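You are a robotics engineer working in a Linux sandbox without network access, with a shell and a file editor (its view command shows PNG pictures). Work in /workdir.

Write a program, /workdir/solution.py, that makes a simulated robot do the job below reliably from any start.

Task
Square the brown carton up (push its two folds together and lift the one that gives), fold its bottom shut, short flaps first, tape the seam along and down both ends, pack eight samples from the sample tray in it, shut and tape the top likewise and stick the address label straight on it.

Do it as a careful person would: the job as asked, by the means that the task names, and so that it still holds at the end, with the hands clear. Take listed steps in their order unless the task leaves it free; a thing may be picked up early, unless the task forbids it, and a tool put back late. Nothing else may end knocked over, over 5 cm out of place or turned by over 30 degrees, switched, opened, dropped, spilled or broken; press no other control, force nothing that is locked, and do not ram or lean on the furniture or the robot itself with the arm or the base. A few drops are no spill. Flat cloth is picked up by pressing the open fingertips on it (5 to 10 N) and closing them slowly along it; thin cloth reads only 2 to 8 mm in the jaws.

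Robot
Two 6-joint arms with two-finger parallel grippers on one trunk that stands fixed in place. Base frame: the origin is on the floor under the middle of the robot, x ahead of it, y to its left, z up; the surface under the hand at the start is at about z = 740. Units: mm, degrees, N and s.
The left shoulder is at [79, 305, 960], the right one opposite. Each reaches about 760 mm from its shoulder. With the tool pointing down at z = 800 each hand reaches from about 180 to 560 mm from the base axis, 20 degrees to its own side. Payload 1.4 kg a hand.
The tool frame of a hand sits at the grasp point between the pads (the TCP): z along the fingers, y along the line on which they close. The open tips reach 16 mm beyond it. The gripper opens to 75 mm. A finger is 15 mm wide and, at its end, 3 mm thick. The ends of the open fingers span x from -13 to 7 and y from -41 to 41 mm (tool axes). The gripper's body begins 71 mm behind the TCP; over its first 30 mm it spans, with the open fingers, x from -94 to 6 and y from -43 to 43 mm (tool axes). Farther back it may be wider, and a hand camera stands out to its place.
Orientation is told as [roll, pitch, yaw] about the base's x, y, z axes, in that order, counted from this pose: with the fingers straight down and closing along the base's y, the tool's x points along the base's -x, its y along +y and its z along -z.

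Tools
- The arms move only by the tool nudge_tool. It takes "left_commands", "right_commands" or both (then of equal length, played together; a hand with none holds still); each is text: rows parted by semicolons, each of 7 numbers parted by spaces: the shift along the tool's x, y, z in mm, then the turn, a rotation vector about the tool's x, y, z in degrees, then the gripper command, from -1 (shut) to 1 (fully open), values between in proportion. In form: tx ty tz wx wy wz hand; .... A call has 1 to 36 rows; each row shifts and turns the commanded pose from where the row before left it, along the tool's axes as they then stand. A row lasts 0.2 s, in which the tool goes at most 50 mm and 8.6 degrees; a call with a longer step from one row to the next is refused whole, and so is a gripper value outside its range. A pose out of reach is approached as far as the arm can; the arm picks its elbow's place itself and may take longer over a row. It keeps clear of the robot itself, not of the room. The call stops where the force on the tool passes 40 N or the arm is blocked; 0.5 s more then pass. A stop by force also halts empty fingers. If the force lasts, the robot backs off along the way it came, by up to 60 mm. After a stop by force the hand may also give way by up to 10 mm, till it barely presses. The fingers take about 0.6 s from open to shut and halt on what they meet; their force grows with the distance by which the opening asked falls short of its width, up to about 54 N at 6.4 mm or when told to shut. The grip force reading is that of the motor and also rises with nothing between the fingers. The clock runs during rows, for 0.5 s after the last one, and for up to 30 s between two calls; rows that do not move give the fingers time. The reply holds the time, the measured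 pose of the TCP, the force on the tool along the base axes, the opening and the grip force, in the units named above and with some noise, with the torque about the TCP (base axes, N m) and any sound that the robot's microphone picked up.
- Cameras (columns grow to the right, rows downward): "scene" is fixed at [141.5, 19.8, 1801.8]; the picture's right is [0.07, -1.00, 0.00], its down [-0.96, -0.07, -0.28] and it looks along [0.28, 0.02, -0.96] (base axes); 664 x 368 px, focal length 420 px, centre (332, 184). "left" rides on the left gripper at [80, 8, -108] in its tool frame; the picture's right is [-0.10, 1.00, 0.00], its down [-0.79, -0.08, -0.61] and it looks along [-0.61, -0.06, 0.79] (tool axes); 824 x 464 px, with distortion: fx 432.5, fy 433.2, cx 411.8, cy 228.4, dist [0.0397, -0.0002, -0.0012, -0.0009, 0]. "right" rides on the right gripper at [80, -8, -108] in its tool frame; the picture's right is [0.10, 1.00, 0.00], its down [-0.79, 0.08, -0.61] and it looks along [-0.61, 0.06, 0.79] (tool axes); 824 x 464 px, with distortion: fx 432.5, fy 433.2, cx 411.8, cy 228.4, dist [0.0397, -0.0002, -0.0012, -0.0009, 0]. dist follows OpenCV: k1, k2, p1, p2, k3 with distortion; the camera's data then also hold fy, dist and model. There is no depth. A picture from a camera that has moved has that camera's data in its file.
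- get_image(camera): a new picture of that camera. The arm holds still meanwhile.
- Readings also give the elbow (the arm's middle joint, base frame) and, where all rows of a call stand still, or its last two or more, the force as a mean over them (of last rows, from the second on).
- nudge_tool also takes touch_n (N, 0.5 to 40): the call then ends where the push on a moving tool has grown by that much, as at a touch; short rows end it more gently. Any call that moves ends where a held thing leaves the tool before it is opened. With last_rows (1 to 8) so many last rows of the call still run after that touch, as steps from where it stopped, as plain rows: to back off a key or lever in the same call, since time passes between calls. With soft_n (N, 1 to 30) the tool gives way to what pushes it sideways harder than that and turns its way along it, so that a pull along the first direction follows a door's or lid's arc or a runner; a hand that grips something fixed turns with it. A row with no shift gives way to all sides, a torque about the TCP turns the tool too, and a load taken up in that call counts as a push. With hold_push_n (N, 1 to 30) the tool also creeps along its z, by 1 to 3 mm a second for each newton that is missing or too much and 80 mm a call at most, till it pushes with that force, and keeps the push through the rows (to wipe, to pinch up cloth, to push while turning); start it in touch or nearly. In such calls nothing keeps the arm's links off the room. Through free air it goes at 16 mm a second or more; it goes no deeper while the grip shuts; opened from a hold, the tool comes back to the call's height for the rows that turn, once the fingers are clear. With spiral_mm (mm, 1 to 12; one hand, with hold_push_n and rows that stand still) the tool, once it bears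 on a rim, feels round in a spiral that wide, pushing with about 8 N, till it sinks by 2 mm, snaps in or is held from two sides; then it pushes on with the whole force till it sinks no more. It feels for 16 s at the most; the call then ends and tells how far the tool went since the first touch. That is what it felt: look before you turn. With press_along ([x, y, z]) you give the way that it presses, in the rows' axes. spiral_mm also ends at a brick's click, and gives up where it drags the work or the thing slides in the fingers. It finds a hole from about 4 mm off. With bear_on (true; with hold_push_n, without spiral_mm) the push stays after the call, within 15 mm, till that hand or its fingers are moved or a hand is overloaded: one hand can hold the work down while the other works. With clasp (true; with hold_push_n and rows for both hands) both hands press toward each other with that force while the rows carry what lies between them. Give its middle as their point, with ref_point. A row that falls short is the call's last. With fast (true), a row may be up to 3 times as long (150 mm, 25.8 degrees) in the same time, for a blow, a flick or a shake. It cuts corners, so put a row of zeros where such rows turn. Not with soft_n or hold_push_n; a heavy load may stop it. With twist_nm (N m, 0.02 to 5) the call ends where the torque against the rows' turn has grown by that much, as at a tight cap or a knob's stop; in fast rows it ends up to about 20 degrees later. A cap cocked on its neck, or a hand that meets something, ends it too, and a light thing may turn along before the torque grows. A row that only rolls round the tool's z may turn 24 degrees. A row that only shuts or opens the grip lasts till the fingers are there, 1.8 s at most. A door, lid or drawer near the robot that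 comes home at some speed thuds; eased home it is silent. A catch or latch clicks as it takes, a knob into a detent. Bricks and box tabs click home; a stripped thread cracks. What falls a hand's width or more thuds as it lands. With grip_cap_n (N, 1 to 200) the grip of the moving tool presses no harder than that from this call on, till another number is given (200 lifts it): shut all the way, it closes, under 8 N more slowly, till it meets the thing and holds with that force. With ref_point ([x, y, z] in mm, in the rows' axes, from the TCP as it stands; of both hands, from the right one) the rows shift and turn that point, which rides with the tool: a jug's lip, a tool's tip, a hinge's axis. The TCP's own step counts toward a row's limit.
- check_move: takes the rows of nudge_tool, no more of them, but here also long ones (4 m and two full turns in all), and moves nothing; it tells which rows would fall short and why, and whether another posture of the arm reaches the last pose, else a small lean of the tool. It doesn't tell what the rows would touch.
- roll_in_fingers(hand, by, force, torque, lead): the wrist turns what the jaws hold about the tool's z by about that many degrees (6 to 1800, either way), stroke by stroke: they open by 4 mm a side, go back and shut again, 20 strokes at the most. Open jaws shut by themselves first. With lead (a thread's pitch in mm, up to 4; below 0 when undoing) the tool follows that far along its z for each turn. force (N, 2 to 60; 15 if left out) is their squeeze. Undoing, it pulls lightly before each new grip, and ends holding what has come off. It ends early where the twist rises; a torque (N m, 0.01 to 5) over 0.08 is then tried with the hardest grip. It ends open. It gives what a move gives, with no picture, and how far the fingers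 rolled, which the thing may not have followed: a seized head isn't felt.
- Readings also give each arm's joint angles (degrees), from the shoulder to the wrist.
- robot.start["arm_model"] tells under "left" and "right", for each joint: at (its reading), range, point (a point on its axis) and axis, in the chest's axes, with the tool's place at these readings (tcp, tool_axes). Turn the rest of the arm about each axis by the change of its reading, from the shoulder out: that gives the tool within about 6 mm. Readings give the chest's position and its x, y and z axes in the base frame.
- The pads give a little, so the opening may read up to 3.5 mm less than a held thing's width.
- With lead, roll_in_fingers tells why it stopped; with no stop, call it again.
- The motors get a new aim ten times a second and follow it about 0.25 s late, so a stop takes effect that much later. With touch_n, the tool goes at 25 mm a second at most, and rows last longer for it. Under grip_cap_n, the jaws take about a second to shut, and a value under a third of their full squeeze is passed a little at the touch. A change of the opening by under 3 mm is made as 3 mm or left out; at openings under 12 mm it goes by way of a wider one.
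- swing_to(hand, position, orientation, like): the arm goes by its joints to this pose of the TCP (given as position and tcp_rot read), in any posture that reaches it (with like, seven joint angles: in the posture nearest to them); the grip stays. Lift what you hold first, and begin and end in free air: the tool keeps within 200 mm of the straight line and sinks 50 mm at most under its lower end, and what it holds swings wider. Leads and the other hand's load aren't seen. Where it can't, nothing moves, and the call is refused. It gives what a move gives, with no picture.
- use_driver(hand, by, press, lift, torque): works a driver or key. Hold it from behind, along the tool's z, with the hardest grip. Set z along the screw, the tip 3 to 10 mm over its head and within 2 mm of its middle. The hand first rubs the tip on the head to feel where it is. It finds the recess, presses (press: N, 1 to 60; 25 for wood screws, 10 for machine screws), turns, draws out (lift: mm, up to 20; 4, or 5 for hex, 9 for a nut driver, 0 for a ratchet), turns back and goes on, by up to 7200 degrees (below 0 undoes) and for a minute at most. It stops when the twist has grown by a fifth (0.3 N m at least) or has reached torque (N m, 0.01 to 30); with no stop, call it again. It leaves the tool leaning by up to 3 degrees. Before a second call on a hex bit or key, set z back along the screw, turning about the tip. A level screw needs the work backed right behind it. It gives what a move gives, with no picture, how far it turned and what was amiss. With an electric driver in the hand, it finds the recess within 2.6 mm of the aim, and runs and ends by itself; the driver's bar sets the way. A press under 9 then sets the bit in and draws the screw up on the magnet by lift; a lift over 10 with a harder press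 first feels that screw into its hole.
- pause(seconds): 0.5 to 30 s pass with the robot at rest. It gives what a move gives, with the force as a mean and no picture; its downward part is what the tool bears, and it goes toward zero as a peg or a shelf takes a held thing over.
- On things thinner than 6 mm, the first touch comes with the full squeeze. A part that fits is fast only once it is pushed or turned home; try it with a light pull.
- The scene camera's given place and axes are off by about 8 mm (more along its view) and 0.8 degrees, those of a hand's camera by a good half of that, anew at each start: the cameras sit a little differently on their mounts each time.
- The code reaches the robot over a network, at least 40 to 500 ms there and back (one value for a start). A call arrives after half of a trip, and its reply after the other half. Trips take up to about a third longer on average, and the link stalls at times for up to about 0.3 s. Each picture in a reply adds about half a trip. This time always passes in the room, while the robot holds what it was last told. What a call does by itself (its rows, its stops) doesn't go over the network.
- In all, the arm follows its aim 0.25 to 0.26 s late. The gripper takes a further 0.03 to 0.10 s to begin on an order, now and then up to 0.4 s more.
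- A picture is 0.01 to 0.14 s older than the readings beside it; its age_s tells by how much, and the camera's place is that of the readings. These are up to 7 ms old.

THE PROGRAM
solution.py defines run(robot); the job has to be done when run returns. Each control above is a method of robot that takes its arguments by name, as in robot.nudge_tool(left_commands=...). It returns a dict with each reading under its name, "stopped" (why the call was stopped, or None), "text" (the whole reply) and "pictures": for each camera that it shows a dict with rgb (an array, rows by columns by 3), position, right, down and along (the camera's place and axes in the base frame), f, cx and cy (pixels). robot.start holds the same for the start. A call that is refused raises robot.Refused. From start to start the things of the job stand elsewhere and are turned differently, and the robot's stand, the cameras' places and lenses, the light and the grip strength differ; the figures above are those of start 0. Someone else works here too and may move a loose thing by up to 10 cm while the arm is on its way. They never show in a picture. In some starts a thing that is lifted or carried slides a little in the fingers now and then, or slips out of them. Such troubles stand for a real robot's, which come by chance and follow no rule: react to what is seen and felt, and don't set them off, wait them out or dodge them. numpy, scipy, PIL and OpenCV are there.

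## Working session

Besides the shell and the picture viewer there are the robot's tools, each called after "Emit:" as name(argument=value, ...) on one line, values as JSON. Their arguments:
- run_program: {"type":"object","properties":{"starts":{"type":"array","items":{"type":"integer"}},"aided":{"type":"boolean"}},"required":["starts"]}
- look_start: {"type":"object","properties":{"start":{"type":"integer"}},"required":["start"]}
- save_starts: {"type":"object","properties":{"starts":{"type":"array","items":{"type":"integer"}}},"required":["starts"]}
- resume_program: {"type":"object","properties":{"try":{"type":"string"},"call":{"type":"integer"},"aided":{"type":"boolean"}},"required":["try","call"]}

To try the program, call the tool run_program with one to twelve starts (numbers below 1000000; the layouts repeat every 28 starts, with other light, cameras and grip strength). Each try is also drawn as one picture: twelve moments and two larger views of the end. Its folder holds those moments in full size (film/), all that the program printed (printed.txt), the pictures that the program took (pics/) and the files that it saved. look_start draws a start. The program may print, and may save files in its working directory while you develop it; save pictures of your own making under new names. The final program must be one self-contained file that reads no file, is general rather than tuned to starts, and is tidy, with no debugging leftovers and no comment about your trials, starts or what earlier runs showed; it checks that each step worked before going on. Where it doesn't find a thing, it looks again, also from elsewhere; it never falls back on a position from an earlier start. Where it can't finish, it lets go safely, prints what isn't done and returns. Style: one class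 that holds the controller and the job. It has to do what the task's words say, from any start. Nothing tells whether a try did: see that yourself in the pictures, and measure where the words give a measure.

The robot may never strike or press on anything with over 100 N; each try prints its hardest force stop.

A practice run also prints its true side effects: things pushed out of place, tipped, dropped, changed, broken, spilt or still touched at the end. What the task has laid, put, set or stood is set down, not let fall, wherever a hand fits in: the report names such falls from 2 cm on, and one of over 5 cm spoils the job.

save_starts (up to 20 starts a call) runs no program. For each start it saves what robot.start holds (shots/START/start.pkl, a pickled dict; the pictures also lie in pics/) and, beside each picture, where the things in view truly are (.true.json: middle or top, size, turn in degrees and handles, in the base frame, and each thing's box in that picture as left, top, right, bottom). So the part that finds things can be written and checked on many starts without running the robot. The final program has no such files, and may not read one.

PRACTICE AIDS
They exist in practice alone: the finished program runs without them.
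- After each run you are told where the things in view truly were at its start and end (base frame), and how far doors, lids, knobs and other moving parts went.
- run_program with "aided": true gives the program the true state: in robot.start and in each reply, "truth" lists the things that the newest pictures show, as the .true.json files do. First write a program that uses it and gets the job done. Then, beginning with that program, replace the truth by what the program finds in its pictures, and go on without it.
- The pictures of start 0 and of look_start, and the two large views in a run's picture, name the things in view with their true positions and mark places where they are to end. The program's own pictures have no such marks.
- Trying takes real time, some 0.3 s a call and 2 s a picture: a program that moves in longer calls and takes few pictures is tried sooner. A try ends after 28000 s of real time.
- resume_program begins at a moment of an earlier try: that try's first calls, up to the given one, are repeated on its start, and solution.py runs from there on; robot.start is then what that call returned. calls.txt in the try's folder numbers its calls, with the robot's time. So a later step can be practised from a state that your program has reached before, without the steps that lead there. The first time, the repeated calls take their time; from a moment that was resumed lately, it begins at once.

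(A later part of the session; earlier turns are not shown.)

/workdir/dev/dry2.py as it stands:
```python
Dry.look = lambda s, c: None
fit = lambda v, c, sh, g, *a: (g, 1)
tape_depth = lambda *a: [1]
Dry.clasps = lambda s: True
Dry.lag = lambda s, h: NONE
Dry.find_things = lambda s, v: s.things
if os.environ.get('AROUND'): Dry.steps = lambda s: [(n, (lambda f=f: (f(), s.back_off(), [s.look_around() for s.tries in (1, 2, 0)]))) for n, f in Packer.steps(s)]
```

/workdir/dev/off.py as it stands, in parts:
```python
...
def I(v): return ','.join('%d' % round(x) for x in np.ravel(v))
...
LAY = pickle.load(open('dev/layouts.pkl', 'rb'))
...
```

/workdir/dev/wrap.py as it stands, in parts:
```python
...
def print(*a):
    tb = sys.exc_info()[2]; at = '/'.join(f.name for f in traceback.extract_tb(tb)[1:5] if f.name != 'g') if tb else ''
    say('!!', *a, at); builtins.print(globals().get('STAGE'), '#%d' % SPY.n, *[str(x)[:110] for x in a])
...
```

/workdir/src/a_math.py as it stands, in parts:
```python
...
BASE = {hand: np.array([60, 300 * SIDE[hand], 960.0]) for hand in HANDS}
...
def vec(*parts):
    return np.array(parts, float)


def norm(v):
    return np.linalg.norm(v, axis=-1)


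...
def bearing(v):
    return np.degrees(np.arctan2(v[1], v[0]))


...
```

```bash
cd /workdir && cat src/i_pack.py src/y_run.py src/f_square.py
```

```text
    # Packing

    def face_left_arm(self, side, turn):
        """Set the carton's length in line with the left arm, or turned from that, by the flap on this side."""
        middle = self.spot_near(375, -15)
        self.bring(altered(MID_FLAP, side=side), middle, outward('left', middle) + turn, 15)

    def at_sample(self, foot, attitude, tilt, grip):
        """A goal for the foot of a sample that is held by its top, with the fingers tilted forward."""
        R = ry(-tilt) @ DOWN
        return pose(foot, attitude @ R, grip, TIP + vec(-3, 0, -30) @ R)

    def pack(self, slot):
        """Stand a sample in a slot. The hand just fits in the carton, so its tilt sets the place along it."""
        def at(across, up, tilt=slot.enter, grip=0):
            M, along = rz(wrap(self.carton.heading, 180)), np.interp(tilt, (0, 11, 22, 36, 42), (-3, 21, 42, 64, 75))
            foot = self.carton.middle + M @ vec(along, slot.side * across, up - TALL + BOARD)
            return self.at_sample(foot, M @ rx(6 * slot.side) @ ry(slot.tilt - tilt), slot.tilt, grip)
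        sample = self.thing('sample', slot.rank)
        home = min((self.at_sample(vec(*sample[:2], SAMPLE_TOP - 46), rz(outward('left', sample) - turn), slot.tilt, 64)
                    for turn in sorted(range(-70, 71, 10), key=abs)), key=crowding)
        self.take('left', Record(name='sample', place=sample, home=home, width=43, squeeze=25, lift=95, weight=0.6,
                                 middle=TIP, points=home.at + drum(0, 0, 23, (0, 46)) @ home.R))
        self.travel(left=at(22, 208))
        self.check_hold('left')
        self.move(step=10, left=[at(28, 68), at(34, 55), at(34, 9)])
        self.move(step=4, turn=2, left=[at(34, 9, slot.end), at(34, 3, slot.end)])
        self.check_hold('left')
        self.load['left'] = None
        self.things['sample'] = [other for other in self.things['sample'] if other is not sample]
        self.jaws('left', 53)
        self.move(step=10, left=[at(34, 28, slot.end, 53), at(24, 63, slot.tilt, 53), at(22, 178, slot.tilt, 53)])
        self.find_carton()

    # Labelling

    def at_label(self, point, heading, tilt, grip=0):
        return pose(point, rz(heading) @ ry(tilt) @ rz(38) @ np.column_stack([Y, Z, X]), grip)

    def take_label(self):
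        label = self.thing('label')
        goal = self.at_label(vec(*label[:2], LABEL_HEIGHT) - 43 * rz(label[2]) @ X, label[2], 23, 30)
        self.travel(right=shifted(goal, vec(-21, -12, 40)))
        self.move(step=8, right=[shifted(goal, vec(-21, -12, 0)), goal])
        self.jaws('right', 0, 15)
        self.move(step=5, right=shifted(goal, 100 * Z, grip=0))
        self.load['right'] = Record(name='label', home=None, width=0, weight=0, middle=TIP,
                                    points=TIP + block((0, 100), (-40, 40), (-65,)) @ goal.R)

    def label(self):
        """Lay the label on the right flap, its drooping far end first, and press it on."""
        def at(along, up, grip=0):
            return self.at_label(self.on_carton(along, -34, BOARD + up), self.carton.heading, 24, grip)
        if not self.load['right']:
            self.take_label()
        self.travel(right=at(-26, 95))
        self.move(step=5, right=[at(-26, 52), at(-33, 35), at(-40, 20), at(-43, 8)])
        self.press(40, -25, 12)
        self.load['right'] = None
        self.move(step=4, right=[at(-43, 11, 11)] * 3 + [at(-103, 17, 11)])
        self.move(right=shifted(at(-110, 50, 11), -120 * Y))
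        for along in (0, -42):
            self.lift_off('left')
            self.press(along, -34, 8)
        self.lift_off('left')
        x, y, z = self.on_carton(0, -34, 1)
        label, agreed = fit(self.view_carton(), 'white', partial(label_shape, z=z), vec(x, y, self.carton.heading),
                            vec(15, 15, 8), 40)
        expect(agreed > 0.4 and abs(label[2] - self.carton.heading) < 5, 'the label is not straight on the carton')

    # The job

    def steps(self):
        long_flaps = [self.fold_right_flap, self.fold_left_flap]
        parts = {
            'finding the things': [self.survey],
            'squaring the carton': [self.square_up],
            'folding its bottom': [partial(self.tip_over, ONTO_TOP, on='flaps', heading=90),
                                   partial(self.fold_short_flaps, 150), *long_flaps],
            'taping its bottom': [partial(self.tape, 385)],
            'turning it over': [partial(self.tip_over, ONTO_END, on='end', heading=0),
                                partial(self.tip_over, ONTO_BOTTOM, on='flaps', heading=0, corner=90,
                                        upper=np.zeros(4), lower=np.full(4, 90.0))],
            'packing the samples': [partial(self.face_left_arm, -1, 0), *[partial(self.pack, slot) for slot in END_SLOTS],
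                                    partial(self.face_left_arm, -1, 90), partial(self.face_left_arm, 1, 180),
                                    *[partial(self.pack, slot) for slot in END_SLOTS + MID_SLOTS]],
            'folding its top': [lambda: self.bring(altered(MID_FLAP, side=1), self.spot_near(410, 0), 90, 12),
                                partial(self.fold_short_flaps, 145), *long_flaps],
            'taping its top': [partial(self.tape, 415)],
            'sticking the label on': [self.label]}
        return [(name, step) for name, steps in parts.items() for step in steps]

    def attempt(self, step):
        """Do a step. After a mishap, free the hands, see how things stand, and begin the step anew."""
        for self.tries in range(3):
            try:
                if self.tries:
                    self.back_off()
                if self.tries and self.carton:
                    self.look_around()
                return step()
            except (RuntimeError, self.robot.Refused) as trouble:
                print(f'Mishap: {trouble}')
        raise RuntimeError('a step failed time and again')

    def work(self):
        steps = self.steps()
        try:
            while steps:
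                self.attempt(steps[0][1])
                steps.pop(0)
            print('The carton is packed, taped and labelled.')
        except Exception as trouble:
            print(f'Stopped, as {trouble}. Not done:', ', '.join(dict(steps)))
        with suppress(Exception):
            self.back_off()


def run(robot):
    Packer(robot).work()

    # Squaring and turning the carton

    def corridor(self, x):
        """The right and left bounds of the free table between the trays, for a carton at this x."""
        return [SIDE[hand] * np.min(SIDE[hand] * rim[:, 1] + 2 * np.maximum(abs(rim[:, 0] - x) - 135, 0))
                for hand, rim in sorted(self.trays.items(), reverse=True)]

    def spot_near(self, x, y, room=145):
        """A place for the carton's middle, with so much room to either tray."""
        right, left = self.corridor(x)
        return vec(x, np.clip(y, right + room, left - room), self.carton.middle[2])

    def line_up(self):
        """Slide the flat carton to where both hands have room at its folds."""
        def room(middle):
            (right, left), folds = self.corridor(middle[0]), {hand: middle[:2] + (0, 185 * SIDE[hand]) for hand in HANDS}
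            return min(left - middle[1] - 158, middle[1] - right - 158, norm(roll - folds['right']) - 78, 42,
                       *[norm(self.trays[hand] - folds[hand]).min() for hand in HANDS]) - abs(middle - 450 * X).sum() / 20
        roll = gun_shape(*self.thing('gun'))[1].mean(0)[:2]
        spot = max(block(range(410, 491, 10), range(-150, 131, 2), (TABLE,)), key=room)
        for _ in range(4):
            self.find_carton()
            start, turn = self.carton.middle, self.carton.heading + 90
            if abs(turn) < 3 and norm((start - spot)[:2] * (0.5, 1)) < 9:
                return

            def under(hand, t):
                offset = vec(np.clip((430 - start[0]) / 2, -42, 48), 110 * SIDE[hand], 0)
                return (start + t * (spot - start) + rz(turn * (1 - t)) @ offset) * (1, 1, 0)

            def drag(hand, t, height, force=0, pull=0):
                way = under(hand, t + 0.1) - under(hand, t)
                return pose(under(hand, t) + (TABLE + height) * Z, rz(turn * (1 - t)) @ ry(-12) @ DOWN, 30,
                            vec(3, 0, 16), pull * way / max(norm(way), 0.5) - force * Z)
            self.travel(**{hand: drag(hand, 0, 40) for hand in HANDS})
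            self.both(drag, [(0, 10), (0, 10, 7), *[(t, 10, 7, 3) for t in shares(5)], (1, 15), (1, 40)], step=8)
        raise RuntimeError('the flat carton does not slide into place')

    def squeeze(self, raised):
        """Push the folds together, lift the right one, and go on past square so that the carton stays open."""
        M, side = rz(self.carton.heading + 90), SIDE.get
        fold = self.carton.middle * vec(1, 1, 0) + M @ vec(-10, LONG + WIDE, TABLE)
        floor = dict.fromkeys(HANDS, 0)

        def tip(hand, y, z, lean=20, force=NONE):
            return pose(fold + M @ vec(0, y, z + floor[hand]), M @ rx(-side(hand) * lean) @ DOWN, 0,
                        vec(-2, -3 * side(hand), 16), M @ force)

        def beside(hand, z, force=0):
            return tip(hand, side(hand) * (LONG + WIDE + 9) - LONG - WIDE, z, 16 + 4 * side(hand), -force * Z)

        def pushing(hand, corner, force, slide=0, gap=0):
            if hand == 'left':
                return tip(hand, -slide, 2, 20 + corner / 10, -force * Y)
            notch = vec(0, -2 * LONG - (2 * WIDE + gap) * cos(corner), (2 * WIDE + gap) * sin(corner))
            return tip(hand, notch[1] - slide, notch[2] + BOARD + raised, np.interp(corner, (70, 110), (20, 10)),
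                       -force * unit(notch))
        self.travel(**{hand: beside(hand, 30) for hand in HANDS})
        self.both(beside, [(0,), (-1, 6)], step=6)
        floor = {hand: self.where(hand, self.goal[hand].at)[0][2] - TABLE for hand in HANDS}
        self.move(left=beside('left', 3), right=beside('right', 9))
        self.both(pushing, [(2, 2), (3.2, 10)], step=4)
        for station in ((5, 20), (10, 20), (20, 15), (35, 12)):
            expect(self.clasps(), 'a finger slid off its fold')
            self.both(pushing, [station], step=8)
        right, left = self.corridor(fold[0])
        slide = np.clip(fold[1] - LONG - (left + right) / 2, 20, 70)
        self.carton = altered(self.carton, middle=fold + M @ vec(10, -LONG - slide - 5, 0), corner=86)
        self.both(pushing, [(50, 10, slide / 3), (65, 8, slide * 2 / 3), (80, 7, slide), (90, 6, slide),
                            (100, 4, slide, -2)], step=8)
        self.move(left=[tip('left', 15 - slide, 20, 30), tip('left', 40 - slide, 190, 30), tip('left', 190, 190, 0)])
        self.move(right=[pushing('right', corner, 0, slide, -2) for corner in (110, 120, 128, 134, 139)], step=8)
        self.wait(3)
        self.move(right=[pushing('right', corner, 0, slide, 4) for corner in range(130, 60, -10)], step=6)
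        self.move(right=shifted(self.goal['right'], 40 * Z))

    def clasps(self):
        """Whether something between the hands bears their push."""
        felt = self.reply['left_force'][1] - self.reply['right_force'][1]
        return felt > 0.45 * (self.goal['right'].force - self.goal['left'].force)[1]

    def square_up(self):
        if self.carton.corner < 10:
            self.line_up()
            self.squeeze(-2.5 * sin(120 * self.tries))
            self.find_carton()
        expect(abs(self.carton.corner - 90) < 18, 'the carton does not stay square')

    def tip_over(self, hold, **then):
        """Clasp the carton between both hands and tip it a quarter turn away from the robot."""
        before = self.carton
        if before.on == then['on']:
            return
        start, turn, spot = before.middle, wrap(before.heading, 90), self.spot_near(hold.x, 0)
        corners = (np.vstack(carton_shape(before)) - start) @ rz(turn)

        def middle(t, above=0):
            point = (1 - t) * (start + hold.point) + t * (spot + ry(90) @ hold.point) - ry(90 * t) @ hold.point
            return vec(*point[:2], TABLE + above - np.min(corners @ ry(90 * t)[2]))

        def clasp(hand, t, above, gap=0, force=hold.force):
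            M = rz(turn * (1 - t)) @ ry(90 * t)
            return pose(middle(t, above) + M @ ((hold.point + gap * Y) * (1, SIDE[hand], 1)),
                        M @ ry(-66) @ inward(hand, hold.lean), hold.grip, hold.at, -SIDE[hand] * force * M @ Y)
        self.travel(**{hand: clasp(hand, 0, 25, 42, 0) for hand in HANDS})
        self.both(clasp, [(0, 0, 12, 0), (0, 0, 0, 0), (0, 0)], step=10)
        self.carton = altered(before, middle=middle(1), **then)
        t, above = 0, 0
        for leg in np.array_split(np.linspace(0, 1, 16), 5):
            if not self.clasps():
                break
            t, above = leg[-1], 10
            self.both(clasp, [(share, above) for share in leg], step=15)
        else:
            above = -2
            self.both(clasp, [(t, above)], step=4)
        self.both(clasp, [(t, above, 0, 0), (t, above + 2, 8, 0), (t, above + 35, 42, 0)], step=8)
        self.find_carton()
        expect(self.carton.on == then['on'], 'the carton did not tip over')
```

```bash
cd /workdir && cat src/g_shut.py src/h_tape.py; cat dev/mk.py dev/hook.py dev/off.py dev/ed.py
```

```text
    # Folding the flaps

    def on_carton(self, along, across, up):
        """A point counted from the middle of the seam, at the height of the long flaps' creases."""
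        return self.carton.middle + rz(self.carton.heading) @ vec(along, across, TALL + up)

    def fold_short_flaps(self, deepest):
        """Bend both short flaps well past level till their creases have set, as they will spring back."""
        def push(hand, angle):
            point = self.on_carton(SIDE[hand] * (LONG - 52 * sin(angle) + 4 * cos(angle)), 0,
                                   52 * cos(angle) + 4 * sin(angle) - BOARD)
            lean = np.interp(angle, (110, 140, 175), (38, 25, 3))
            return pose(point, rz(self.carton.heading - 90) @ ry(-5) @ inward(hand, lean), 0, vec(-3, 0, 16))
        self.travel(**{hand: shifted(push(hand, -30), back=25) for hand in HANDS})
        self.carton = altered(self.carton, upper=self.carton.upper * (1, 0, 1, 0) + (0, 85, 0, 85))
        self.both(push, np.linspace([-30], [deepest], 20))
        self.wait(25)
        self.both(push, np.linspace([deepest], [30], 14))
        self.find_carton()
        expect(min(self.carton.upper[1::2]) > 55, 'a short flap does not stay folded')

    @contextmanager
    def pinching(self, hold):
        """Hold a long flap in the right hand for a while, then look what has become of the carton."""
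        goal = on_flap(self.carton, hold, 37)
        self.travel(left=self.posture('left', HOME), right=shifted(goal, back=65))
        try:
            self.move(step=12, right=goal)
            expect(1 < self.jaws('right', 0, 30) < 7, 'the fingers missed the flap')
            yield partial(self.lead, hold)
        finally:
            self.let_go('right', 19, 60)
        self.find_carton()

    def lead(self, hold, angle=None, down=-1.5, **changes):
        """Bend the pinched flap to an angle, or slide the carton by it to another middle and heading."""
        start = self.carton
        end = self.carton = altered(start, upper=start.upper.copy(), **changes)
        if angle is not None:
            end.upper[1 + hold.side] = angle
        ways = {name: vars(end)[name] - vars(start)[name] for name in ('middle', 'heading', 'upper')}
        states = [altered(start, **{name: vars(start)[name] + t * way for name, way in ways.items()})
                  for t in shares(max(abs(ways['heading']), *abs(ways['upper'])) / 3.5)]
        self.move(step=8, right=[on_flap(state, hold, 0, down) for state in states])
        expect(self.opening('right') > 1, 'the flap slipped out of the fingers')

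    def bring(self, hold, middle, heading, within=9):
        """Slide the carton by a flap to a place and heading, unless it is there."""
        for slack in within * vec(1, 1.4, 1.8, 2.5):
            if norm((middle - self.carton.middle)[:2]) < slack and abs(heading - self.carton.heading) < slack / 3:
                return
            with self.pinching(hold) as lead:
                lead(middle=middle, heading=heading)
        raise RuntimeError('the carton does not slide into place')

    def crease(self, lead):
        """Hold a long flap bent till its crease has set, and ease it back to where it will rest."""
        lead(78, 3)
        self.wait(20)
        lead(43, 0)

    def fold_right_flap(self):
        """Fold the first long flap, while the left hand holds the short ones down out of its way."""
        def hold_down(along, up):
            return pose(self.on_carton(along, 22, up), rz(self.carton.heading) @ ry(45) @ DOWN, 0)
        if self.carton.upper[0] < 28:
            with self.pinching(RIGHT_FLAP) as lead:
                lead(0, middle=self.spot_near(440, -35), heading=70)
                self.travel(left=hold_down(0, 110))
                self.move(step=10, left=[hold_down(-52, 50), hold_down(-52, -8)])
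                lead(48, 3)
                self.move(step=15, left=[hold_down(-30, 15), hold_down(20, 110)])
                self.park('left')
                lead(heading=25, down=0)
                self.crease(lead)
                lead(middle=self.spot_near(480, -35), heading=62)
        expect(self.carton.upper[0] > 28, 'a long flap does not stay folded')

    def fold_left_flap(self):
        if self.carton.upper[2] < 28:
            self.bring(BENT_FLAP, self.spot_near(480, -35), 62, 18)
            with self.pinching(LEFT_FLAP) as lead:
                self.crease(lead)
        expect(self.carton.upper[2] > 28, 'a long flap does not stay folded')

    # Taping

    def take_gun(self):
        gun = self.thing('gun')
        home = pose(vec(*gun[:2], GUN_HEIGHT - 1) + rz(gun[2]) @ HANDLE, rz(gun[2]) @ GUN_GRIP, 60, NONE)
        points = block(range(-150, 151, 50), (-62, 62), (-29, 29))
        self.take('right', Record(name='gun', place=gun, home=home, width=21, squeeze=200, lift=200, weight=4.6,
                                  middle=(vec(10, 0, -6) - HANDLE) @ GUN_GRIP, points=(points - HANDLE) @ GUN_GRIP))

    def roller(self, along, up, tilt, push=0, press=0):
        """A goal for the gun's roller, with the handle raised by `tilt` toward the near end."""
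        M = rz(self.carton.heading)
        return pose(self.on_carton(along, -4, BOARD + up), M @ ry(tilt) @ rx(90) @ GUN_GRIP, 0,
                    (ROLLER - HANDLE) @ GUN_GRIP, M @ vec(push, 0, -press))

    def roll(self, *stations):
        self.move(step=5, turn=2, right=[self.roller(*station) for station in stations])
        self.check_hold('right')

    def press(self, along, across, force):
        """Press on the shut carton with the left fingertips."""
        goal = pose(self.on_carton(along, across, BOARD), rz(self.carton.heading) @ ry(-5) @ inward('left', 30), 0,
                    vec(5, 0, 16))
        self.travel(left=shifted(goal, 30 * Z))
        self.move(step=8, left=[goal, altered(goal, force=-force * Z)])

    def hold_shut(self):
        """Press both long flaps down with the open left fingers."""
        force = 19 if self.carton.upper[0] < 65 else 11

        def at(angle):
            return pose(self.on_carton(-70, 0, 56 * cos(angle) + 2), rz(self.carton.heading - 26) @ ry(-45) @ DOWN,
                        min(75, 2.2 * (WIDE - 54 * sin(angle))), vec(5, 0, 16),
                        -np.interp(angle, (42, 90), (0, force)) * Z)
        self.travel(left=shifted(at(0), vec(-70, 110, 30)))
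        self.move(left=shifted(at(0), 20 * Z))
        self.move(step=6, left=[at(angle) for angle in range(30, 91, 5)])
        self.carton = altered(self.carton, upper=np.full(4, 90.0))

    def roll_tape(self):
        """Roll up the far end, along the seam and down the near end, and tilt the blade into the tape there."""
        self.heard = ''
        self.roll((150, 30, 64), (142, -50, 74), (126, -54, 77), (126, -54, 77, -7), (125, -40, 76, -7, -1),
                  (125, -25, 72, -7, -1), (125, -8, 68, -6, -1))
        expect('rip' in self.heard or self.tries, 'the tape does not take on the far end')
        self.roll((124, 0, 66, -4), (119, 11, 64, -2, 1), (108, 13, 62, -1, 2), (92, 12, 60, -1, 6), (72, 12, 60, -1, 10))
        if (self.lag('right') @ rz(self.carton.heading))[0] > 15:
            self.roll((100, 12, 60), (95, 25, 60, -1), (85, 12, 60, -1, 4), (72, 12, 60, -1, 10))
        self.lift_off('left')
        self.move(left=shifted(self.goal['left'], vec(-40, 170, 30)))
        self.roll((20, 12, 58, -1, 10), (-40, 12, 52, -1, 10), (-95, 12, 48, -1, 10))
        self.press(40, 42, 14)
        self.heard = ''
        self.roll((-106, 12, 45, -1, 7), (-110, 12, 44, -1))
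        for down in (15, 21, 28):
            self.roll((-135, 14, 42, -1), (-135, -down, 40), (-123, -down, 38), (-123, -down - 1, 38, 4),
                      (-124, -36, 38, 6, 1))
            if self.lag('right')[2] < 20:
                break
        self.roll((-125, -52, 38, 7, 1))
        snaps = self.heard.count('snap')
        for tilt in range(44, 61, 4):
            self.roll((-125, -52, tilt, 6, 1))
            if self.heard.count('snap') > snaps:
                break
        self.move(step=10, right=[self.roller(-165, -45, tilt), self.roller(-165, 50, 45)])
        expect('snap' in self.heard or self.tries, 'the tape does not part at the blade')

    def tape_gaps(self):
        """How many stretches of the seam and of the two ends show no tape."""
        views, M = self.find_carton(), rz(self.carton.heading)
        self.travel(left=self.vantage('left', self.on_carton(LONG, 0, -30), 250, 50, 90))
        views.append(self.look('left'))
        spots = [(self.on_carton(along, 0, BOARD), Z) for along in np.linspace(-96, 96, 8)]
        spots += [(self.on_carton(end * (LONG + BOARD), 0, -down), end * M[:, 0]) for end in (-1, 1) for down in (9, 27, 46)]
        return sum(tape_depth(views, *spot, M[:, 1]) < 0.02 for spot in spots)

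    def tape(self, x):
        """Tape the upper seam, with the carton at this x, where the gun reaches both its ends."""
        middle = self.spot_near(x, -48, 125)
        if self.carton.upper[0] < 65:
            self.bring(BENT_FLAP, middle, outward('right', middle - 147 * rz(18) @ Y))
        self.park('left')
        self.take_gun()
        self.travel(right=self.roller(150, 95, 60))
        self.hold_shut()
        self.roll_tape()
        self.lift_off('left')
        self.park('left')
        self.put_back('right')
        gaps = self.tape_gaps()
        expect(min(self.carton.upper[::2]) > 80, 'the tape does not hold the flaps')
        if gaps:
            expect(self.tries > 1, 'the tape has a gap')
            print('Not done: the tape still has a gap.')
# mk.py final | mk.py FIRST LAST [run-folder-glob]   (resume: state after stage FIRST-1 of that run)
import sys, glob, pickle, base64, zlib, os
os.chdir('/workdir'); src = ''.join(open(f).read() for f in sorted(glob.glob('src/*.py')))
if sys.argv[1] != 'final':
    a, b = int(sys.argv[1]), int(sys.argv[2]); st = None
    if a:
        d = glob.glob('runs/' + sys.argv[3])[0]; raw = pickle.load(open(d + '/states.pkl', 'rb'))[a - 1]; st = base64.b64encode(zlib.compress(raw)); print('resume', d, 'call', pickle.loads(raw)[0])
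    src += open('dev/wrap.py').read() + 'FIRST, LAST, STATE = %d, %d, %r\nHOOK = %r\n' % (a, b, st, open('dev/hook.py').read())
open('solution.py', 'w').write(src); compile(src, 'solution.py', 'exec')
def after(job, name, fn):
    old = getattr(Packer, name)
    def g(self, *a, **k):
        r = old(self, *a, **k)
        try: fn(self, r, *a)
        except Exception as e: say('hook', name, repr(e))
        return r
    g.__name__ = name; setattr(Packer, name, g)
def flaps(): return ' '.join('%s%s:%.0f' % (t['name'].split()[2][0], t['name'].split()[3][0], t['now']) for t in SPY.truth if t['name'].endswith(('flap', 'left wall')))
globals()['flaps'] = flaps
oldfit = fit
def fit2(*a, oldfit=oldfit, **k):
    r = oldfit(*a, **k); who = sys._getframe(1).f_code.co_name
    if who in ('take', 'label'): say('#%d %s fit' % (SPY.n, who), I(a[3]), F1(r[0] - a[3]), '%.2f' % r[1]); return r
    if a[1] != 'card': return r
    SPY.fits = getattr(SPY, '__dict__').get('fits', []) + [r[1]]; return r
globals()['fit'] = fit2
def fc(j, r, *a):
    c = j.carton; t = SPY.T('brown carton')
    say('#%d carton' % SPY.n, I(c.middle), 'hd %.1f cor %.1f' % (c.heading, c.corner), I(c.upper), 'ok %.2f/%d' % (max(SPY.fits), len(SPY.fits)), '| T', t and (I(t['centre']), t['yaw']), flaps()); SPY.fits = []
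after(job, 'find_carton', fc)
def sv(j, r): say('gun', F1(j.thing('gun')), 'label', F1(j.thing('label')), 'corr', I(j.corridor(450))); SPY.fits = []
after(job, 'survey', sv)
def troll(truth):
    T = lambda n: ([t for t in truth if t['name'].endswith(n)] + [None])[0]
    g, c = T('red tape gun'), T('brown carton')
    if not (g and c): return '-'
    hd = wrap(c['yaw'], 180); M = rz(hd); top = 927.5 if c['centre'][2] > 840 else 853.5
    C = vec(*c['centre'][:2], top + 3.5) - 76.75 * rz(c['yaw']) @ Y * (1 if c['centre'][2] < 840 else -1)
    a, b = (vec(*g['centre']) - C) @ M, (vec(*g['handles'][0]) - C) @ M; om = bearing((a[0] - b[0], b[2] - a[2])) + 10.4
    r = a + 140 * vec(cos(om), 0, -sin(om)) - 50 * vec(sin(om), 0, cos(om)); r[1] += (a[1] - b[1]) * 140 / 93
    return 'T om %.0f roller %s' % (om, I(r))
globals()['troll'] = troll
def rl(j, r, *a):
    c = SPY.T('brown carton'); M = rz(j.carton.heading)
    say('#%d roll' % SPY.n, I(a[-1]), 'rips', j.heard.count('rip'), 'lag', I(j.lag('right') @ M), 'F', I(np.array(j.reply['right_force']) @ M), 'snap' * j.heard.count('snap'), troll(SPY.truth), 'c', c and I([*c['centre'][:2], c['yaw']]), min([round(t['now']) for t in SPY.truth if t['name'].endswith('flap') and t['centre'][2] > 835] or [0]))
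after(job, 'roll', rl)
def tmid():
    c = SPY.T('brown carton')
    return c and (vec(*c['centre']) - 76.75 * rz(c['yaw']) @ Y * (1 if c['centre'][2] < 840 else -1), rz(wrap(c['yaw'], 180)), c['yaw'])
globals()['tmid'] = tmid
def jars():
    if not tmid(): return ''
    C, M, _ = tmid(); return ' '.join(I([*((vec(*t['centre']) - C) @ M)[:2], t['centre'][2]]) + ('/%d' % t['tilt'] if t.get('tilt', 0) > 2 else '') for t in SPY.truth if t['name'] == 'sample' and norm((vec(*t['centre']) - C)[:2]) < 125)
globals()['jars'] = jars
after(job, 'find_carton', lambda j, r, *a: jars() and say('   jars', jars()))
def lb(j, r, *a):
    t = SPY.T('address label')
    if t and tmid() and t['centre'][2] > 830: C, M, yaw = tmid(); say('   label', I((vec(*t['centre']) - C) @ M), 'yaw', wrap(t['yaw'] - yaw + 90, 180), t.get('tilt'), t.get('foot_top_z'))
after(job, 'find_carton', lb); after(job, 'press', lb)
def td(*a, old=tape_depth):
    r = old(*a); SPY.td = vars(SPY).get('td', []) + ['%.0f' % (1000 * r)]
    if len(SPY.td) == 14: say('   tape', *SPY.td[:8], '|', *SPY.td[8:11], '|', *SPY.td[11:]); SPY.td = []
    return r
globals()['tape_depth'] = td
# offline helpers: load sources, replay pictures of a run
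import glob, json, pickle, time, os, sys
os.chdir('/workdir'); exec(''.join(open(f).read() for f in sorted(glob.glob('src/*.py'))))
np.set_printoptions(precision=1, suppress=True, linewidth=190)
def I(v): return ','.join('%d' % round(x) for x in np.ravel(v))
def F1(v): return ','.join('%.1f' % x for x in np.ravel(v))
def folder(g): return sorted(glob.glob('runs/' + g))[-1]
def data(d): return pickle.load(open(d + '/data.pkl', 'rb'))
def shot(fn):
    j = json.load(open(fn[:-4] + '.json')); j['rgb'] = cv2.imread(fn)[..., ::-1]; j['position'] = np.array(j['position']); return j
class Replay:
    def __init__(s, d): s.d = d; s.start = pickle.load(open('shots/%d/start.pkl' % (int(d.split('start')[1]) % 28), 'rb'))
    def get_image(s, camera): return {'pictures': {camera: shot(s.fn)}}
def pics(d): return [f for f in sorted(glob.glob(d + '/pics/*.png')) if '/000_' not in f]
def views(job, files):
    out = []
    for fn in files:
        job.robot.fn = fn; v = job.look(fn.split('_')[-1][:-4]); v.fn = fn; out.append(v)
    return out
def sheet(ims, cols=3, w=500):
    ims = [cv2.resize(np.ascontiguousarray(i), (w, w * 464 // 824), interpolation=cv2.INTER_AREA) for i in ims]
    while len(ims) % cols: ims.append(ims[0] * 0)
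    cv2.imwrite('tmp/a.png', np.vstack([np.hstack(ims[i:i + cols]) for i in range(0, len(ims), cols)])[..., ::-1])
LAY = pickle.load(open('dev/layouts.pkl', 'rb'))
def draw(v, bodies, colour, reach=4):
    im = np.ascontiguousarray(v.rgb).copy(); r = outline(v, bodies, colour, reach)
    if r:
        for b in bodies: cv2.polylines(im, [cv2.convexHull(np.int32(project(v, b) * 8))], True, (0, 80, 255), 1, cv2.LINE_AA, 3)
        for p in r.found: cv2.circle(im, np.int32(p * 8), 16, (0, 255, 0), -1, cv2.LINE_AA, 3)
    return im
def state(d, k): return pickle.loads(pickle.load(open(d + '/states.pkl', 'rb'))[k])[1]
def gauge(st, start):
    "true -> gauge, 2D rigid, from the survey"
    l = LAY[start % 28]; J = np.array([x['centre'] if isinstance(x, dict) else x for x in l['samples']], float)[:, :2]; L = vec(*l['address label']['centre'][:2])
    A = np.array([J[norm(J - s).argmin()] for s in st['samples']] + [L] * 4); B = np.array(list(st['samples']) + [st['label'][:2]] * 4)
    H = (A - A.mean(0)).T @ (B - B.mean(0)); R = rz(bearing((H[0, 0] + H[1, 1], H[0, 1] - H[1, 0])))
    return lambda p: R @ (vec(*p) - [*A.mean(0), 0]) + [*B.mean(0), 0]
def job_at(d, k):
    j = Packer.__new__(Packer); vars(j).update(state(d, k)); j.robot = Replay(d); return j
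def views_at(j, d, test):
    D = data(d); G = [c for c in D if c['call'] == 'get_image']; out = []
    for c, f in zip(G, pics(d)):
        if test(c):
            m = [x for x in D if x['n'] < c['n'] and 'where' in x][-1]; j.reply, j.sent = m['r'], m['sent']; out += views(j, [f])
    return out
def ncall(d, k): return pickle.loads(pickle.load(open(d + '/states.pkl', 'rb'))[k])[0]
import glob
def sub(a, b, n=1):
    hit = [f for f in glob.glob('/workdir/src/*.py') + ['/workdir/dev/' + x for x in ('dry.py', 'dry2.py', 'wrap.py', 'hook.py', 'off.py')] if a in open(f).read()]
    assert hit and (n == 0 or (len(hit) == 1 and open(hit[0]).read().count(a) == n)), (a, hit)
    for f in hit: s = open(f).read(); open(f, 'w').write(s.replace(a, b))
def redef(name, text):
    import re
    for f in glob.glob('/workdir/src/*.py'):
        s = open(f).read(); m = re.search(r'^( *)def %s\(.*\n(?:(?:\1 +.*)?\n)*' % name, s, re.M)
        if m:
            old = m.group(0); open(f, 'w').write(s.replace(old, (text.strip('\n') + old[len(old.rstrip('\n')):]) if text else '')); return
    raise KeyError(name)
```

```bash
cd /workdir && cat dev/dry.py; ls; ls -d runs/085* 2>/dev/null || ls -d */085*
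```

```text
# dry.py FIRST LAST starts... : kinematic dry run with believed states; reports reach shortfalls and hand collisions
exec(open('/workdir/dev/off.py').read()); import traceback; exec(open('dev/arms.py').read())
class Fake:
    Refused = KeyError
    def __init__(s, st):
        s.start = pickle.load(open('shots/%d/start.pkl' % st, 'rb')); s.P = {h: chain(h, HOME)[:2] for h in HANDS}; s.g = dict.fromkeys(HANDS, 75); s.t = 0
    def rep(s):
        r = dict(stopped=None, text='heard: rip snap', time=s.t)
        for h, (p, R) in s.P.items():
            M = R @ DOWN; r.update({h + '_position': p, h + '_tcp_rot': [bearing((M[2, 2], M[2, 1])), -np.degrees(np.arcsin(M[2, 0])), bearing(M[:, 0])], h + '_force': [0, 0, 0], h + '_grip_width': max(s.g[h], WIDTH.get(next((f.name for f in traceback.extract_stack()[::-1] if f.name in WIDTH), 0), 0))})
        return r
    def nudge_tool(s, **kw):
        for h in s.P:
            rows = [np.array(r.split(), float) for r in kw.get(h + '_commands', '').split(';') if r]
            for v in rows:
                assert norm(v[:3]) <= 50 and norm(v[3:6]) <= 8.6, v
                p, R = s.P[h]; s.P[h] = (p + R @ v[:3], R @ rotation(v[3:6])); s.g[h] = (v[6] + 1) * 37.5; n = len(rows)
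        s.t += n * .2 + .8; return s.rep()
    def pause(s, seconds): s.t += seconds; return s.rep()
    def swing_to(s, hand, position, orientation, like): s.P[hand] = chain(hand, np.delete(like, 2))[:2]; return s.rep()
WIDTH = {'pinching': 3, 'lead': 3, 'take_gun': 20, 'roll': 20, 'pack': 43}
def dense(b): b = np.array(b); return np.vstack([b] + [b[i] + t * (b[j] - b[i]) for i, j in combinations(range(len(b)), 2) for t in (.33, .67)])
def site(): return '%d ' % STAGE + '/'.join('%s:%d' % (f.name, f.lineno) for f in [f for f in traceback.extract_stack() if f.filename == '<string>' and f.name not in ('move', 'both', 'jaws', '<lambda>', 'play')][-2:])
class Dry(Packer):
    def survey(s):
        [s.anchor(h, HOME) for h in HANDS]; l = LAY[s.st]; c = l['brown carton']; s.carton = flat_carton(*(vec(*c['centre']) + rz(c['yaw']) @ vec(75, 0, 0))[:2], c['yaw']); s.label = vec(*l['address label']['centre'][:2], 0); s.gun = s.label + [-9, 146, 0]
        J = np.array([x['centre'] if isinstance(x, dict) else x for x in l['samples']], float)[:, :2]; s.things = dict(sample=[np.r_[j, 0] for j in J], gun=[s.gun], label=[s.label]); s.seen = s.carton; (cx, cy), (w, h), a = cv2.minAreaRect(np.float32(J))
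        rim = lambda r: np.linspace(cv2.boxPoints(r), np.roll(cv2.boxPoints(r), 1, 0), 40).reshape(-1, 2)
        s.trays = {'left': rim(((cx, cy), (330, 190) if w > h else (190, 330), a)), 'right': rim(((s.label[0] - 5, s.label[1] + 73), (340, 290), 0))}
    def find_carton(s, *o, **e):
        s.carton = c = altered(s.carton, **e)
        if c.corner == 2 and s.goal['left'].grip == 30: c.middle = sum(s.where(h)[0] for h in HANDS) / 2 - X * np.clip((430 - c.middle[0]) / 2, -42, 48); os.environ.get('C') and print(s.st, I(c.middle), I(s.corridor(c.middle[0])), I(s.gun)); c.heading = -90
        c.upper = vec(*c.upper); c.middle = np.mean(carton_shape(c)[::3], axis=(0, 1)); s.travel(**{h: s.vantage(h, np.vstack(carton_shape(c)).mean(0) + 30 * SIDE[h] * Y, 380, 42, 10) for h in HANDS}); return []
    def command(s, h, g):
        q = s.joints(h, g); p, R = place(h, q, s.errors[h]); rec = lambda k, v: s.bad.__setitem__((site(), h[0], k), max(v, s.bad.get((site(), h[0], k), -99))) if s.on else 0
        e, a = norm(p - g.p + (R - g.R) @ g.at), norm(turn_of(R @ g.R.T))
        if e > 3: rec('short', e)
        if a > 4: rec('turn J%d%s' % (np.minimum(q - LOW, HIGH - q).argmin() + 1, '+-'[int((q - LOW).min() < (HIGH - q).min())]), a)
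        P = p + np.vstack([dense(b) for b in hand_bodies(s.grip[h])]) @ R.T
        def over(name, xy, top):
            d = np.minimum(-xy, top - P[:, 2]).max()
            if d > -4 and not any(k in site() for k in SKIP.get(name, ())):
                rec(name, d)
                if s.on and os.environ.get('V') == name: print(site(), h, round(d), 'tip', I(p + R @ TIP), 'pt', I((P[np.minimum(-xy, top - P[:, 2]).argmax()] - p) @ R), 'carton', I(s.carton.middle), I(q))
        for j in s.things['sample']: over('jar', norm(P[:, :2] - j[:2]) - 23, 791)
        over('roll', norm(P[:, :2] - s.gun[:2] - [36, 9]) - 55, 803); over('feeder', abs(P[:, :2] - s.label[:2] - [26, 0]).max(1) - 60, 820); over('table', -99, 726)
        over('body', np.maximum(P[:, 0] - 162 - 15, abs(P[:, 1]) - 457), 862 + 10)
        _, _, J, A = chain(h, q); c = p + R @ vec(88, 8 * SIDE[h], -119) - J[1]; lat = c @ A[1]; u = unit(J[2] - J[1])
        d = min(np.hypot(max(abs(lat) - 45, 0), max(norm(c - lat * A[1]) - 33, 0)), norm(c - max(0, c @ u) * u) - 36, norm((c + J[1] - J[0])[:2]) - 30 + max(0, c[2]) * 9) - 17
        if d < 20: rec('column', -d)
        over('wall', s.label[1] + 1080 - 45 - P[:, 1], 2000); over('leaflet', s.label[0] + 270 + 0.3 * (P[:, 2] - 740) - P[:, 0], 1010)
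        if 'travel' in site() and s.carton.corner > 2:
            A = rz(s.carton.heading); C = np.vstack(carton_shape(s.carton)) @ A; over('carton', np.maximum(C.min(0) - P @ A, P @ A - C.max(0))[:, :2].max(1), C[:, 2].max())
        s.pts[h] = balls(h, q, s.grip[h], s.load[h])
        if len(s.pts) == 2 and s.on:
            d, name = apart(s.pts['left'], s.pts['right'])
            if d < 28: rec(name, -d)
        return Packer.command(s, h, g)
SKIP = {'jar': ('take',), 'feeder': ('label',), 'roll': ('gun', 'take', 'put_back')}
exec(open('dev/dry2.py').read())
ALL = {}
for st in map(int, sys.argv[3:]):
    job = Dry(Fake(st)); job.st, job.bad, job.pts = st, {}, {}
    for k, (name, step) in enumerate(job.steps()[:int(sys.argv[2]) + 1]): job.on = k >= int(sys.argv[1]); globals()['STAGE'] = k; step()
    for k, v in job.bad.items(): ALL.setdefault(k, []).append('%d:%.0f' % (st, v))
print('t', job.robot.t)
for k, v in ALL.items(): print(*k, ' '.join(v))
bak
dev
pics
runs
shots
solution.py
src
start0
tmp
runs/085_start29
runs/085_start30
runs/085_start32
runs/085_start33
runs/085_start34
runs/085_start37
runs/085_start44
runs/085_start53
```

```bash
cd /workdir && tail -30 runs/085_start34/log.txt; echo ------; tail -30 runs/085_start37/log.txt; cat dev/wrap.py dev/dry2.py
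```

```text
#300 carton 379,-10,798 hd 44.6 cor 90.0 1,0,4,2 ok 0.92/3 | T ('329,49,797', 44.0) lt:1 ft:1 lw:90 bt:1 rt:0 lb:90
   jars 77,-29,770 81,31,770 39,0,770
== 14 face_left_arm #300 t727
#310 carton 380,-12,798 hd 134.6 cor 90.0 3,1,3,3 ok 0.90/3 | T ('328,-61,797', 135.0) rt:0 ft:1 bt:1 lt:1 rb:90
   jars -76,31,770 -80,-29,770 -39,0,770
== 15 pack #310 t749
#312 take fit 399,425,0 -1.3,-0.0,0.1 1.00
#324 carton 379,-14,798 hd 133.9 cor 90.0 0,1,4,3 ok 0.87/3 | T ('326,-62,797', 134.0) rt:0 ft:1 bt:1 lt:1 rb:90
   jars -77,31,770 -81,-29,770 -39,1,770 76,-29,770
== 16 pack #324 t780
#326 take fit 383,342,0 -1.6,1.0,0.2 1.00
#338 carton 380,-12,798 hd 134.0 cor 90.0 0,1,4,3 ok 0.88/3 | T ('328,-61,797', 135.0) rt:0 ft:1 bt:1 lt:1
   jars -76,31,770 -80,-29,770 -38,1,770 76,-31,770 78,31,770
== 17 pack #338 t810
#340 take fit 324,382,0 -2.2,0.3,-0.3 1.00
#352 carton 380,-12,798 hd 134.2 cor 90.0 0,2,4,3 ok 0.90/3 | T ('328,-61,797', 135.0) rt:0 ft:1 bt:1 lt:1
   jars -76,31,770 -80,-29,770 -38,1,770 77,-32,770 78,32,770 42,1,770
== 18 pack #352 t842
#354 take fit 247,454,0 -1.6,-0.5,0.2 1.00
#366 carton 380,-13,798 hd 133.8 cor 90.0 0,1,4,3 ok 0.89/3 | T ('328,-62,797', 134.0) rt:0 ft:1 bt:1 lt:1
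   jars -78,29,770 -81,-30,770 -40,0,770 76,-31,770 76,33,770 42,4,770 -4,-32,767
== 19 pack #366 t875
!! Mishap: I find no sample pack/thing/expect
#375 carton 380,-12,798 hd 134.0 cor 90.0 1,1,3,3 ok 0.94/3 | T ('328,-62,797', 134.0) rt:0 ft:1 bt:1 lt:1
   jars -78,29,770 -81,-30,770 -40,0,770 76,-31,770 76,33,770 42,4,770 -4,-32,767
!! Mishap: I find no sample pack/thing/expect
#396 carton 379,-12,798 hd 133.6 cor 90.0 1,2,4,2 ok 0.94/3 | T ('328,-62,797', 134.0) rt:0 ft:1 bt:1 lt:1
   jars -78,29,770 -81,-30,770 -40,0,770 76,-31,770 76,33,770 42,4,770 -4,-32,767
!! Mishap: I find no sample pack/thing/expect
!! FAIL #408 RuntimeError('a step failed time and again') [('attempt', 1249)] attempt
------
   jars -78,33,770 -76,-33,770 -45,3,770
== 15 pack #288 t850
#290 take fit 510,410,0 -1.7,-0.8,-0.1 1.00
#302 carton 381,-18,798 hd 133.4 cor 90.0 1,1,2,2 ok 0.92/3 | T ('336,-70,797', 134.0) rt:0 ft:1 bt:1 lt:1
   jars -78,34,770 -76,-33,770 -44,5,770 80,-32,770
== 16 pack #302 t888
#304 take fit 477,333,0 -1.9,0.2,0.0 1.00
#316 carton 380,-18,798 hd 133.4 cor 90.0 0,1,4,2 ok 0.89/3 | T ('336,-70,797', 134.0) rt:0 ft:1 bt:1 lt:1
   jars -78,34,770 -76,-33,770 -44,5,770 80,-32,770 79,31,770
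== 17 pack #316 t924
#318 take fit 439,441,0 -0.2,-0.6,-0.3 1.00
!! Mishap: stopped in row 7 (left hand): the held thing left the tool; the commanded pose is now the measured one pack/take/move/play
#330 carton 379,-17,798 hd 133.3 cor 90.0 1,1,2,2 ok 0.95/3 | T ('336,-70,797', 134.0) rt:0 ft:1 bt:1 lt:1
   jars -78,34,770 -76,-33,770 -44,5,770 80,-32,770 79,31,770
#344 take fit 405,365,0 0.4,-1.8,0.6 1.00
#356 carton 379,-17,798 hd 133.2 cor 90.0 1,1,3,2 ok 0.94/3 | T ('336,-70,797', 134.0) rt:0 ft:1 bt:1 lt:1
   jars -78,34,770 -76,-33,770 -44,5,770 80,-32,770 79,31,770 44,-4,770
== 18 pack #356 t1008
#358 take fit 334,396,0 -0.4,-1.2,0.9 1.00
#370 carton 379,-18,798 hd 132.9 cor 90.0 0,1,3,2 ok 0.92/3 | T ('335,-71,797', 134.0) rt:0 ft:1 bt:1 lt:1
   jars -78,34,770 -76,-31,770 -44,6,770 80,-30,770 79,31,770 44,-2,770 -1,-34,767
== 19 pack #370 t1045
!! Mishap: I find no sample pack/thing/expect
#379 carton 379,-18,798 hd 133.4 cor 90.0 2,2,1,2 ok 0.95/3 | T ('335,-71,797', 134.0) rt:0 ft:1 bt:1 lt:1
   jars -78,34,770 -76,-31,770 -44,6,770 80,-30,770 79,31,770 44,-2,770 -1,-34,767
!! Mishap: I find no sample pack/thing/expect
#400 carton 379,-18,798 hd 133.1 cor 90.0 1,1,2,2 ok 0.95/3 | T ('335,-71,797', 134.0) rt:0 ft:1 bt:1 lt:1
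   jars -78,34,770 -76,-31,770 -44,6,770 80,-30,770 79,31,770 44,-2,770 -1,-34,767
!! Mishap: I find no sample pack/thing/expect
!! FAIL #412 RuntimeError('a step failed time and again') [('attempt', 1249)] attempt


# ---------------- development harness (not in the final file)
import pickle, base64, zlib, traceback, time, sys
np.set_printoptions(precision=1, suppress=True, linewidth=190)
def I(v): return ','.join('%d' % round(x) for x in np.ravel(v))
def F1(v): return ','.join('%.1f' % x for x in np.ravel(v))
LOG = open('log.txt', 'w')
def say(*a): builtins.print(*a, file=LOG); LOG.flush()
class Spy:
    def __init__(s, robot, n): s.r, s.n, s.start, s.Refused, s.truth, s.data = robot, n, robot.start, robot.Refused, robot.start.get('truth', []), []
    def __getattr__(s, k):
        def f(**kw):
            r = getattr(s.r, k)(**kw); s.n += 1; s.truth = r.get('truth', s.truth)
            fr = [x for x in traceback.extract_stack()[:-1] if x.name not in ('play', 'move', 'travel', '<module>', 'wait', 'look', '<listcomp>', 'g', '<lambda>', 'jaws', 'both')][-1]
            j = s.job; d = dict(n=s.n, call=k, at='%s:%d' % (fr.name, fr.lineno), r={a: b for a, b in r.items() if a != 'pictures'}, cam=kw.get('camera'), hands=[h for h in HANDS if h + '_commands' in kw or kw.get('hand') == h], sent=dict(j.sent), goal={h: vars(g) for h, g in j.goal.items()})
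            if k != 'get_image':
                j.reply = r; d['where'] = {h: j.where(h, j.goal[h].at) for h in HANDS}
            s.data.append(d)
            return r
        return f
    def T(s, name): return ([t for t in s.truth if t['name'].endswith(name)] + [None])[0]
import builtins
def print(*a):
    tb = sys.exc_info()[2]; at = '/'.join(f.name for f in traceback.extract_tb(tb)[1:5] if f.name != 'g') if tb else ''
    say('!!', *a, at); builtins.print(globals().get('STAGE'), '#%d' % SPY.n, *[str(x)[:110] for x in a])
def run(robot):
    state = pickle.loads(zlib.decompress(base64.b64decode(STATE))) if STATE else None
    spy = Spy(robot, state[0] if state else 0)
    if state:
        job = Packer.__new__(Packer); vars(job).update(state[1]); job.robot = spy
    else: job = Packer(spy)
    spy.job = job; states = {}; globals()['SPY'] = spy
    exec(HOOK, globals(), dict(job=job))
    try:
        for k, (name, step) in list(enumerate(job.steps()))[FIRST:LAST + 1]:
            say('== %d %s #%d t%.0f' % (k, getattr(step, 'func', step).__name__, spy.n, job.reply['time'])); globals()['STAGE'] = k; job.attempt(step)
            keep = {a: b for a, b in vars(job).items() if a not in ('robot', 'views', 'scene')}; keep['reply'] = {a: b for a, b in job.reply.items() if a not in ('pictures', 'truth')}
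            states[k] = pickle.dumps((spy.n, keep)); pickle.dump(states, open('states.pkl', 'wb'))
        say('== done #%d t%.0f' % (spy.n, job.reply['time'])); print('done')
    except Exception as e:
        msg = 'FAIL #%d %r %s' % (spy.n, e, [(f.name, f.lineno) for f in traceback.extract_tb(e.__traceback__)][1:6]); print(msg)
        for cam in ('scene',) + HANDS: spy.get_image(camera=cam)
    pickle.dump(spy.data, open('data.pkl', 'wb'))
Dry.look = lambda s, c: None
fit = lambda v, c, sh, g, *a: (g, 1)
tape_depth = lambda *a: [1]
Dry.clasps = lambda s: True
Dry.lag = lambda s, h: NONE
Dry.find_things = lambda s, v: s.things
if os.environ.get('AROUND'): Dry.steps = lambda s: [(n, (lambda f=f: (f(), s.back_off(), [s.look_around() for s.tries in (1, 2, 0)]))) for n, f in Packer.steps(s)]
```

```bash
cd /workdir && grep -n -A14 "== 10 pack" runs/085_start34/log.txt | cut -c1-170; cat > tmp/s.py <<'E'
exec(open('/workdir/dev/off.py').read())
for st in range(28):
    l = LAY[st]; J = np.array([x['centre'] if isinstance(x, dict) else x for x in l['samples']], float)[:, :2]
    r = norm(J - BASE['left'][:2]); b = [bearing(j - BASE['left'][:2]) for j in J]
    L = vec(*l['address label']['centre'][:2])
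    print(st, 'mid', I(J.mean(0)), 'r', I([r.min(), r.max()]), 'b', I([min(b), max(b)]), 'label', I(L), 'r', I(norm(L - BASE['right'][:2])), [k for k in l if k not in ('samples',)] if st == 0 else '')
print({k: v for k, v in LAY[0].items() if 'tray' in k})
E
python tmp/s.py
```

```text
34:== 10 pack #225 t578
35-#227 take fit 476,409,0 -2.6,0.7,-0.1 1.00
36-#239 carton 374,-19,798 hd -44.0 cor 90.0 4,1,0,2 ok 0.89/3 | T ('430,41,797', -44.0) lt:1 bt:1 ft:1 lw:90 rt:0
37-   jars 78,-29,770
38-== 11 pack #239 t610
39-#241 take fit 460,326,0 -2.9,1.3,0.3 1.00
40-#253 carton 374,-19,798 hd -44.3 cor 90.0 4,1,0,2 ok 0.86/3 | T ('430,41,797', -44.0) lt:1 bt:1 ft:1 lw:90
41-   jars 78,-29,770 81,31,770
42-== 12 pack #253 t640
43-#255 take fit 307,357,0 1.0,0.4,-0.0 0.04
44-!! Mishap: the sample is not where it was pack/take/expect
45-#264 carton 373,-18,798 hd -44.6 cor 90.0 5,1,1,2 ok 0.91/3 | T ('430,41,797', -44.0) lt:1 bt:1 lw:90 ft:1 rt:0
46-   jars 78,-29,770 81,31,770
47-#278 take fit 323,439,0 -1.0,1.2,0.1 1.00
48-#290 carton 373,-18,798 hd -44.8 cor 90.0 5,1,1,2 ok 0.94/3 | T ('430,41,797', -44.0) lt:1 bt:1 lw:90 ft:1 rt:0
0 mid 469,347 r 295,532 b -2,14 label 426,-384 r 376 ['brown carton', 'brown carton inside', 'address label', 'brown carton front bottom flap', 'brown carton left bottom flap', 'brown carton back bottom flap', 'brown carton left wall', 'brown carton back wall']
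1 mid 468,322 r 329,506 b -13,20 label 435,-514 r 432 
2 mid 439,313 r 264,499 b -7,12 label 485,-514 r 476 
3 mid 431,475 r 295,529 b 13,42 label 435,-364 r 380 
4 mid 366,335 r 186,432 b -16,20 label 385,-514 r 389 
5 mid 405,494 r 331,483 b 12,47 label 385,-364 r 331 
6 mid 356,393 r 188,434 b 4,40 label 385,-464 r 364 
7 mid 384,424 r 229,468 b 7,41 label 385,-414 r 344 
8 mid 501,262 r 399,510 b -21,11 label 435,-564 r 459 
9 mid 467,387 r 298,537 b 0,28 label 435,-414 r 392 
10 mid 427,382 r 255,499 b 1,30 label 435,-464 r 409 
11 mid 429,424 r 331,474 b 1,36 label 385,-414 r 344 
12 mid 420,357 r 241,488 b 0,25 label 385,-464 r 364 
13 mid 475,416 r 311,553 b 6,21 label 485,-414 r 440 
14 mid 559,343 r 387,618 b -6,19 label 535,-464 r 503 
15 mid 557,294 r 374,621 b -9,11 label 535,-514 r 521 
16 mid 546,463 r 390,636 b 13,28 label 535,-364 r 479 
17 mid 426,404 r 261,502 b 4,22 label 435,-414 r 392 
18 mid 518,351 r 350,577 b -9,18 label 485,-514 r 476 
19 mid 525,399 r 353,599 b 6,22 label 535,-364 r 479 
20 mid 458,420 r 294,539 b 1,27 label 485,-414 r 440 
21 mid 470,423 r 306,552 b 10,28 label 485,-364 r 430 
22 mid 418,268 r 238,481 b -13,9 label 385,-514 r 389 
23 mid 482,418 r 342,547 b -1,30 label 485,-414 r 440 
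24 mid 406,361 r 311,413 b -11,31 label 385,-464 r 364 
25 mid 479,274 r 296,544 b -12,9 label 435,-514 r 432 
26 mid 484,420 r 366,535 b 0,31 label 535,-414 r 488 
27 mid 418,386 r 247,491 b -5,26 label 385,-464 r 364 
{}
```

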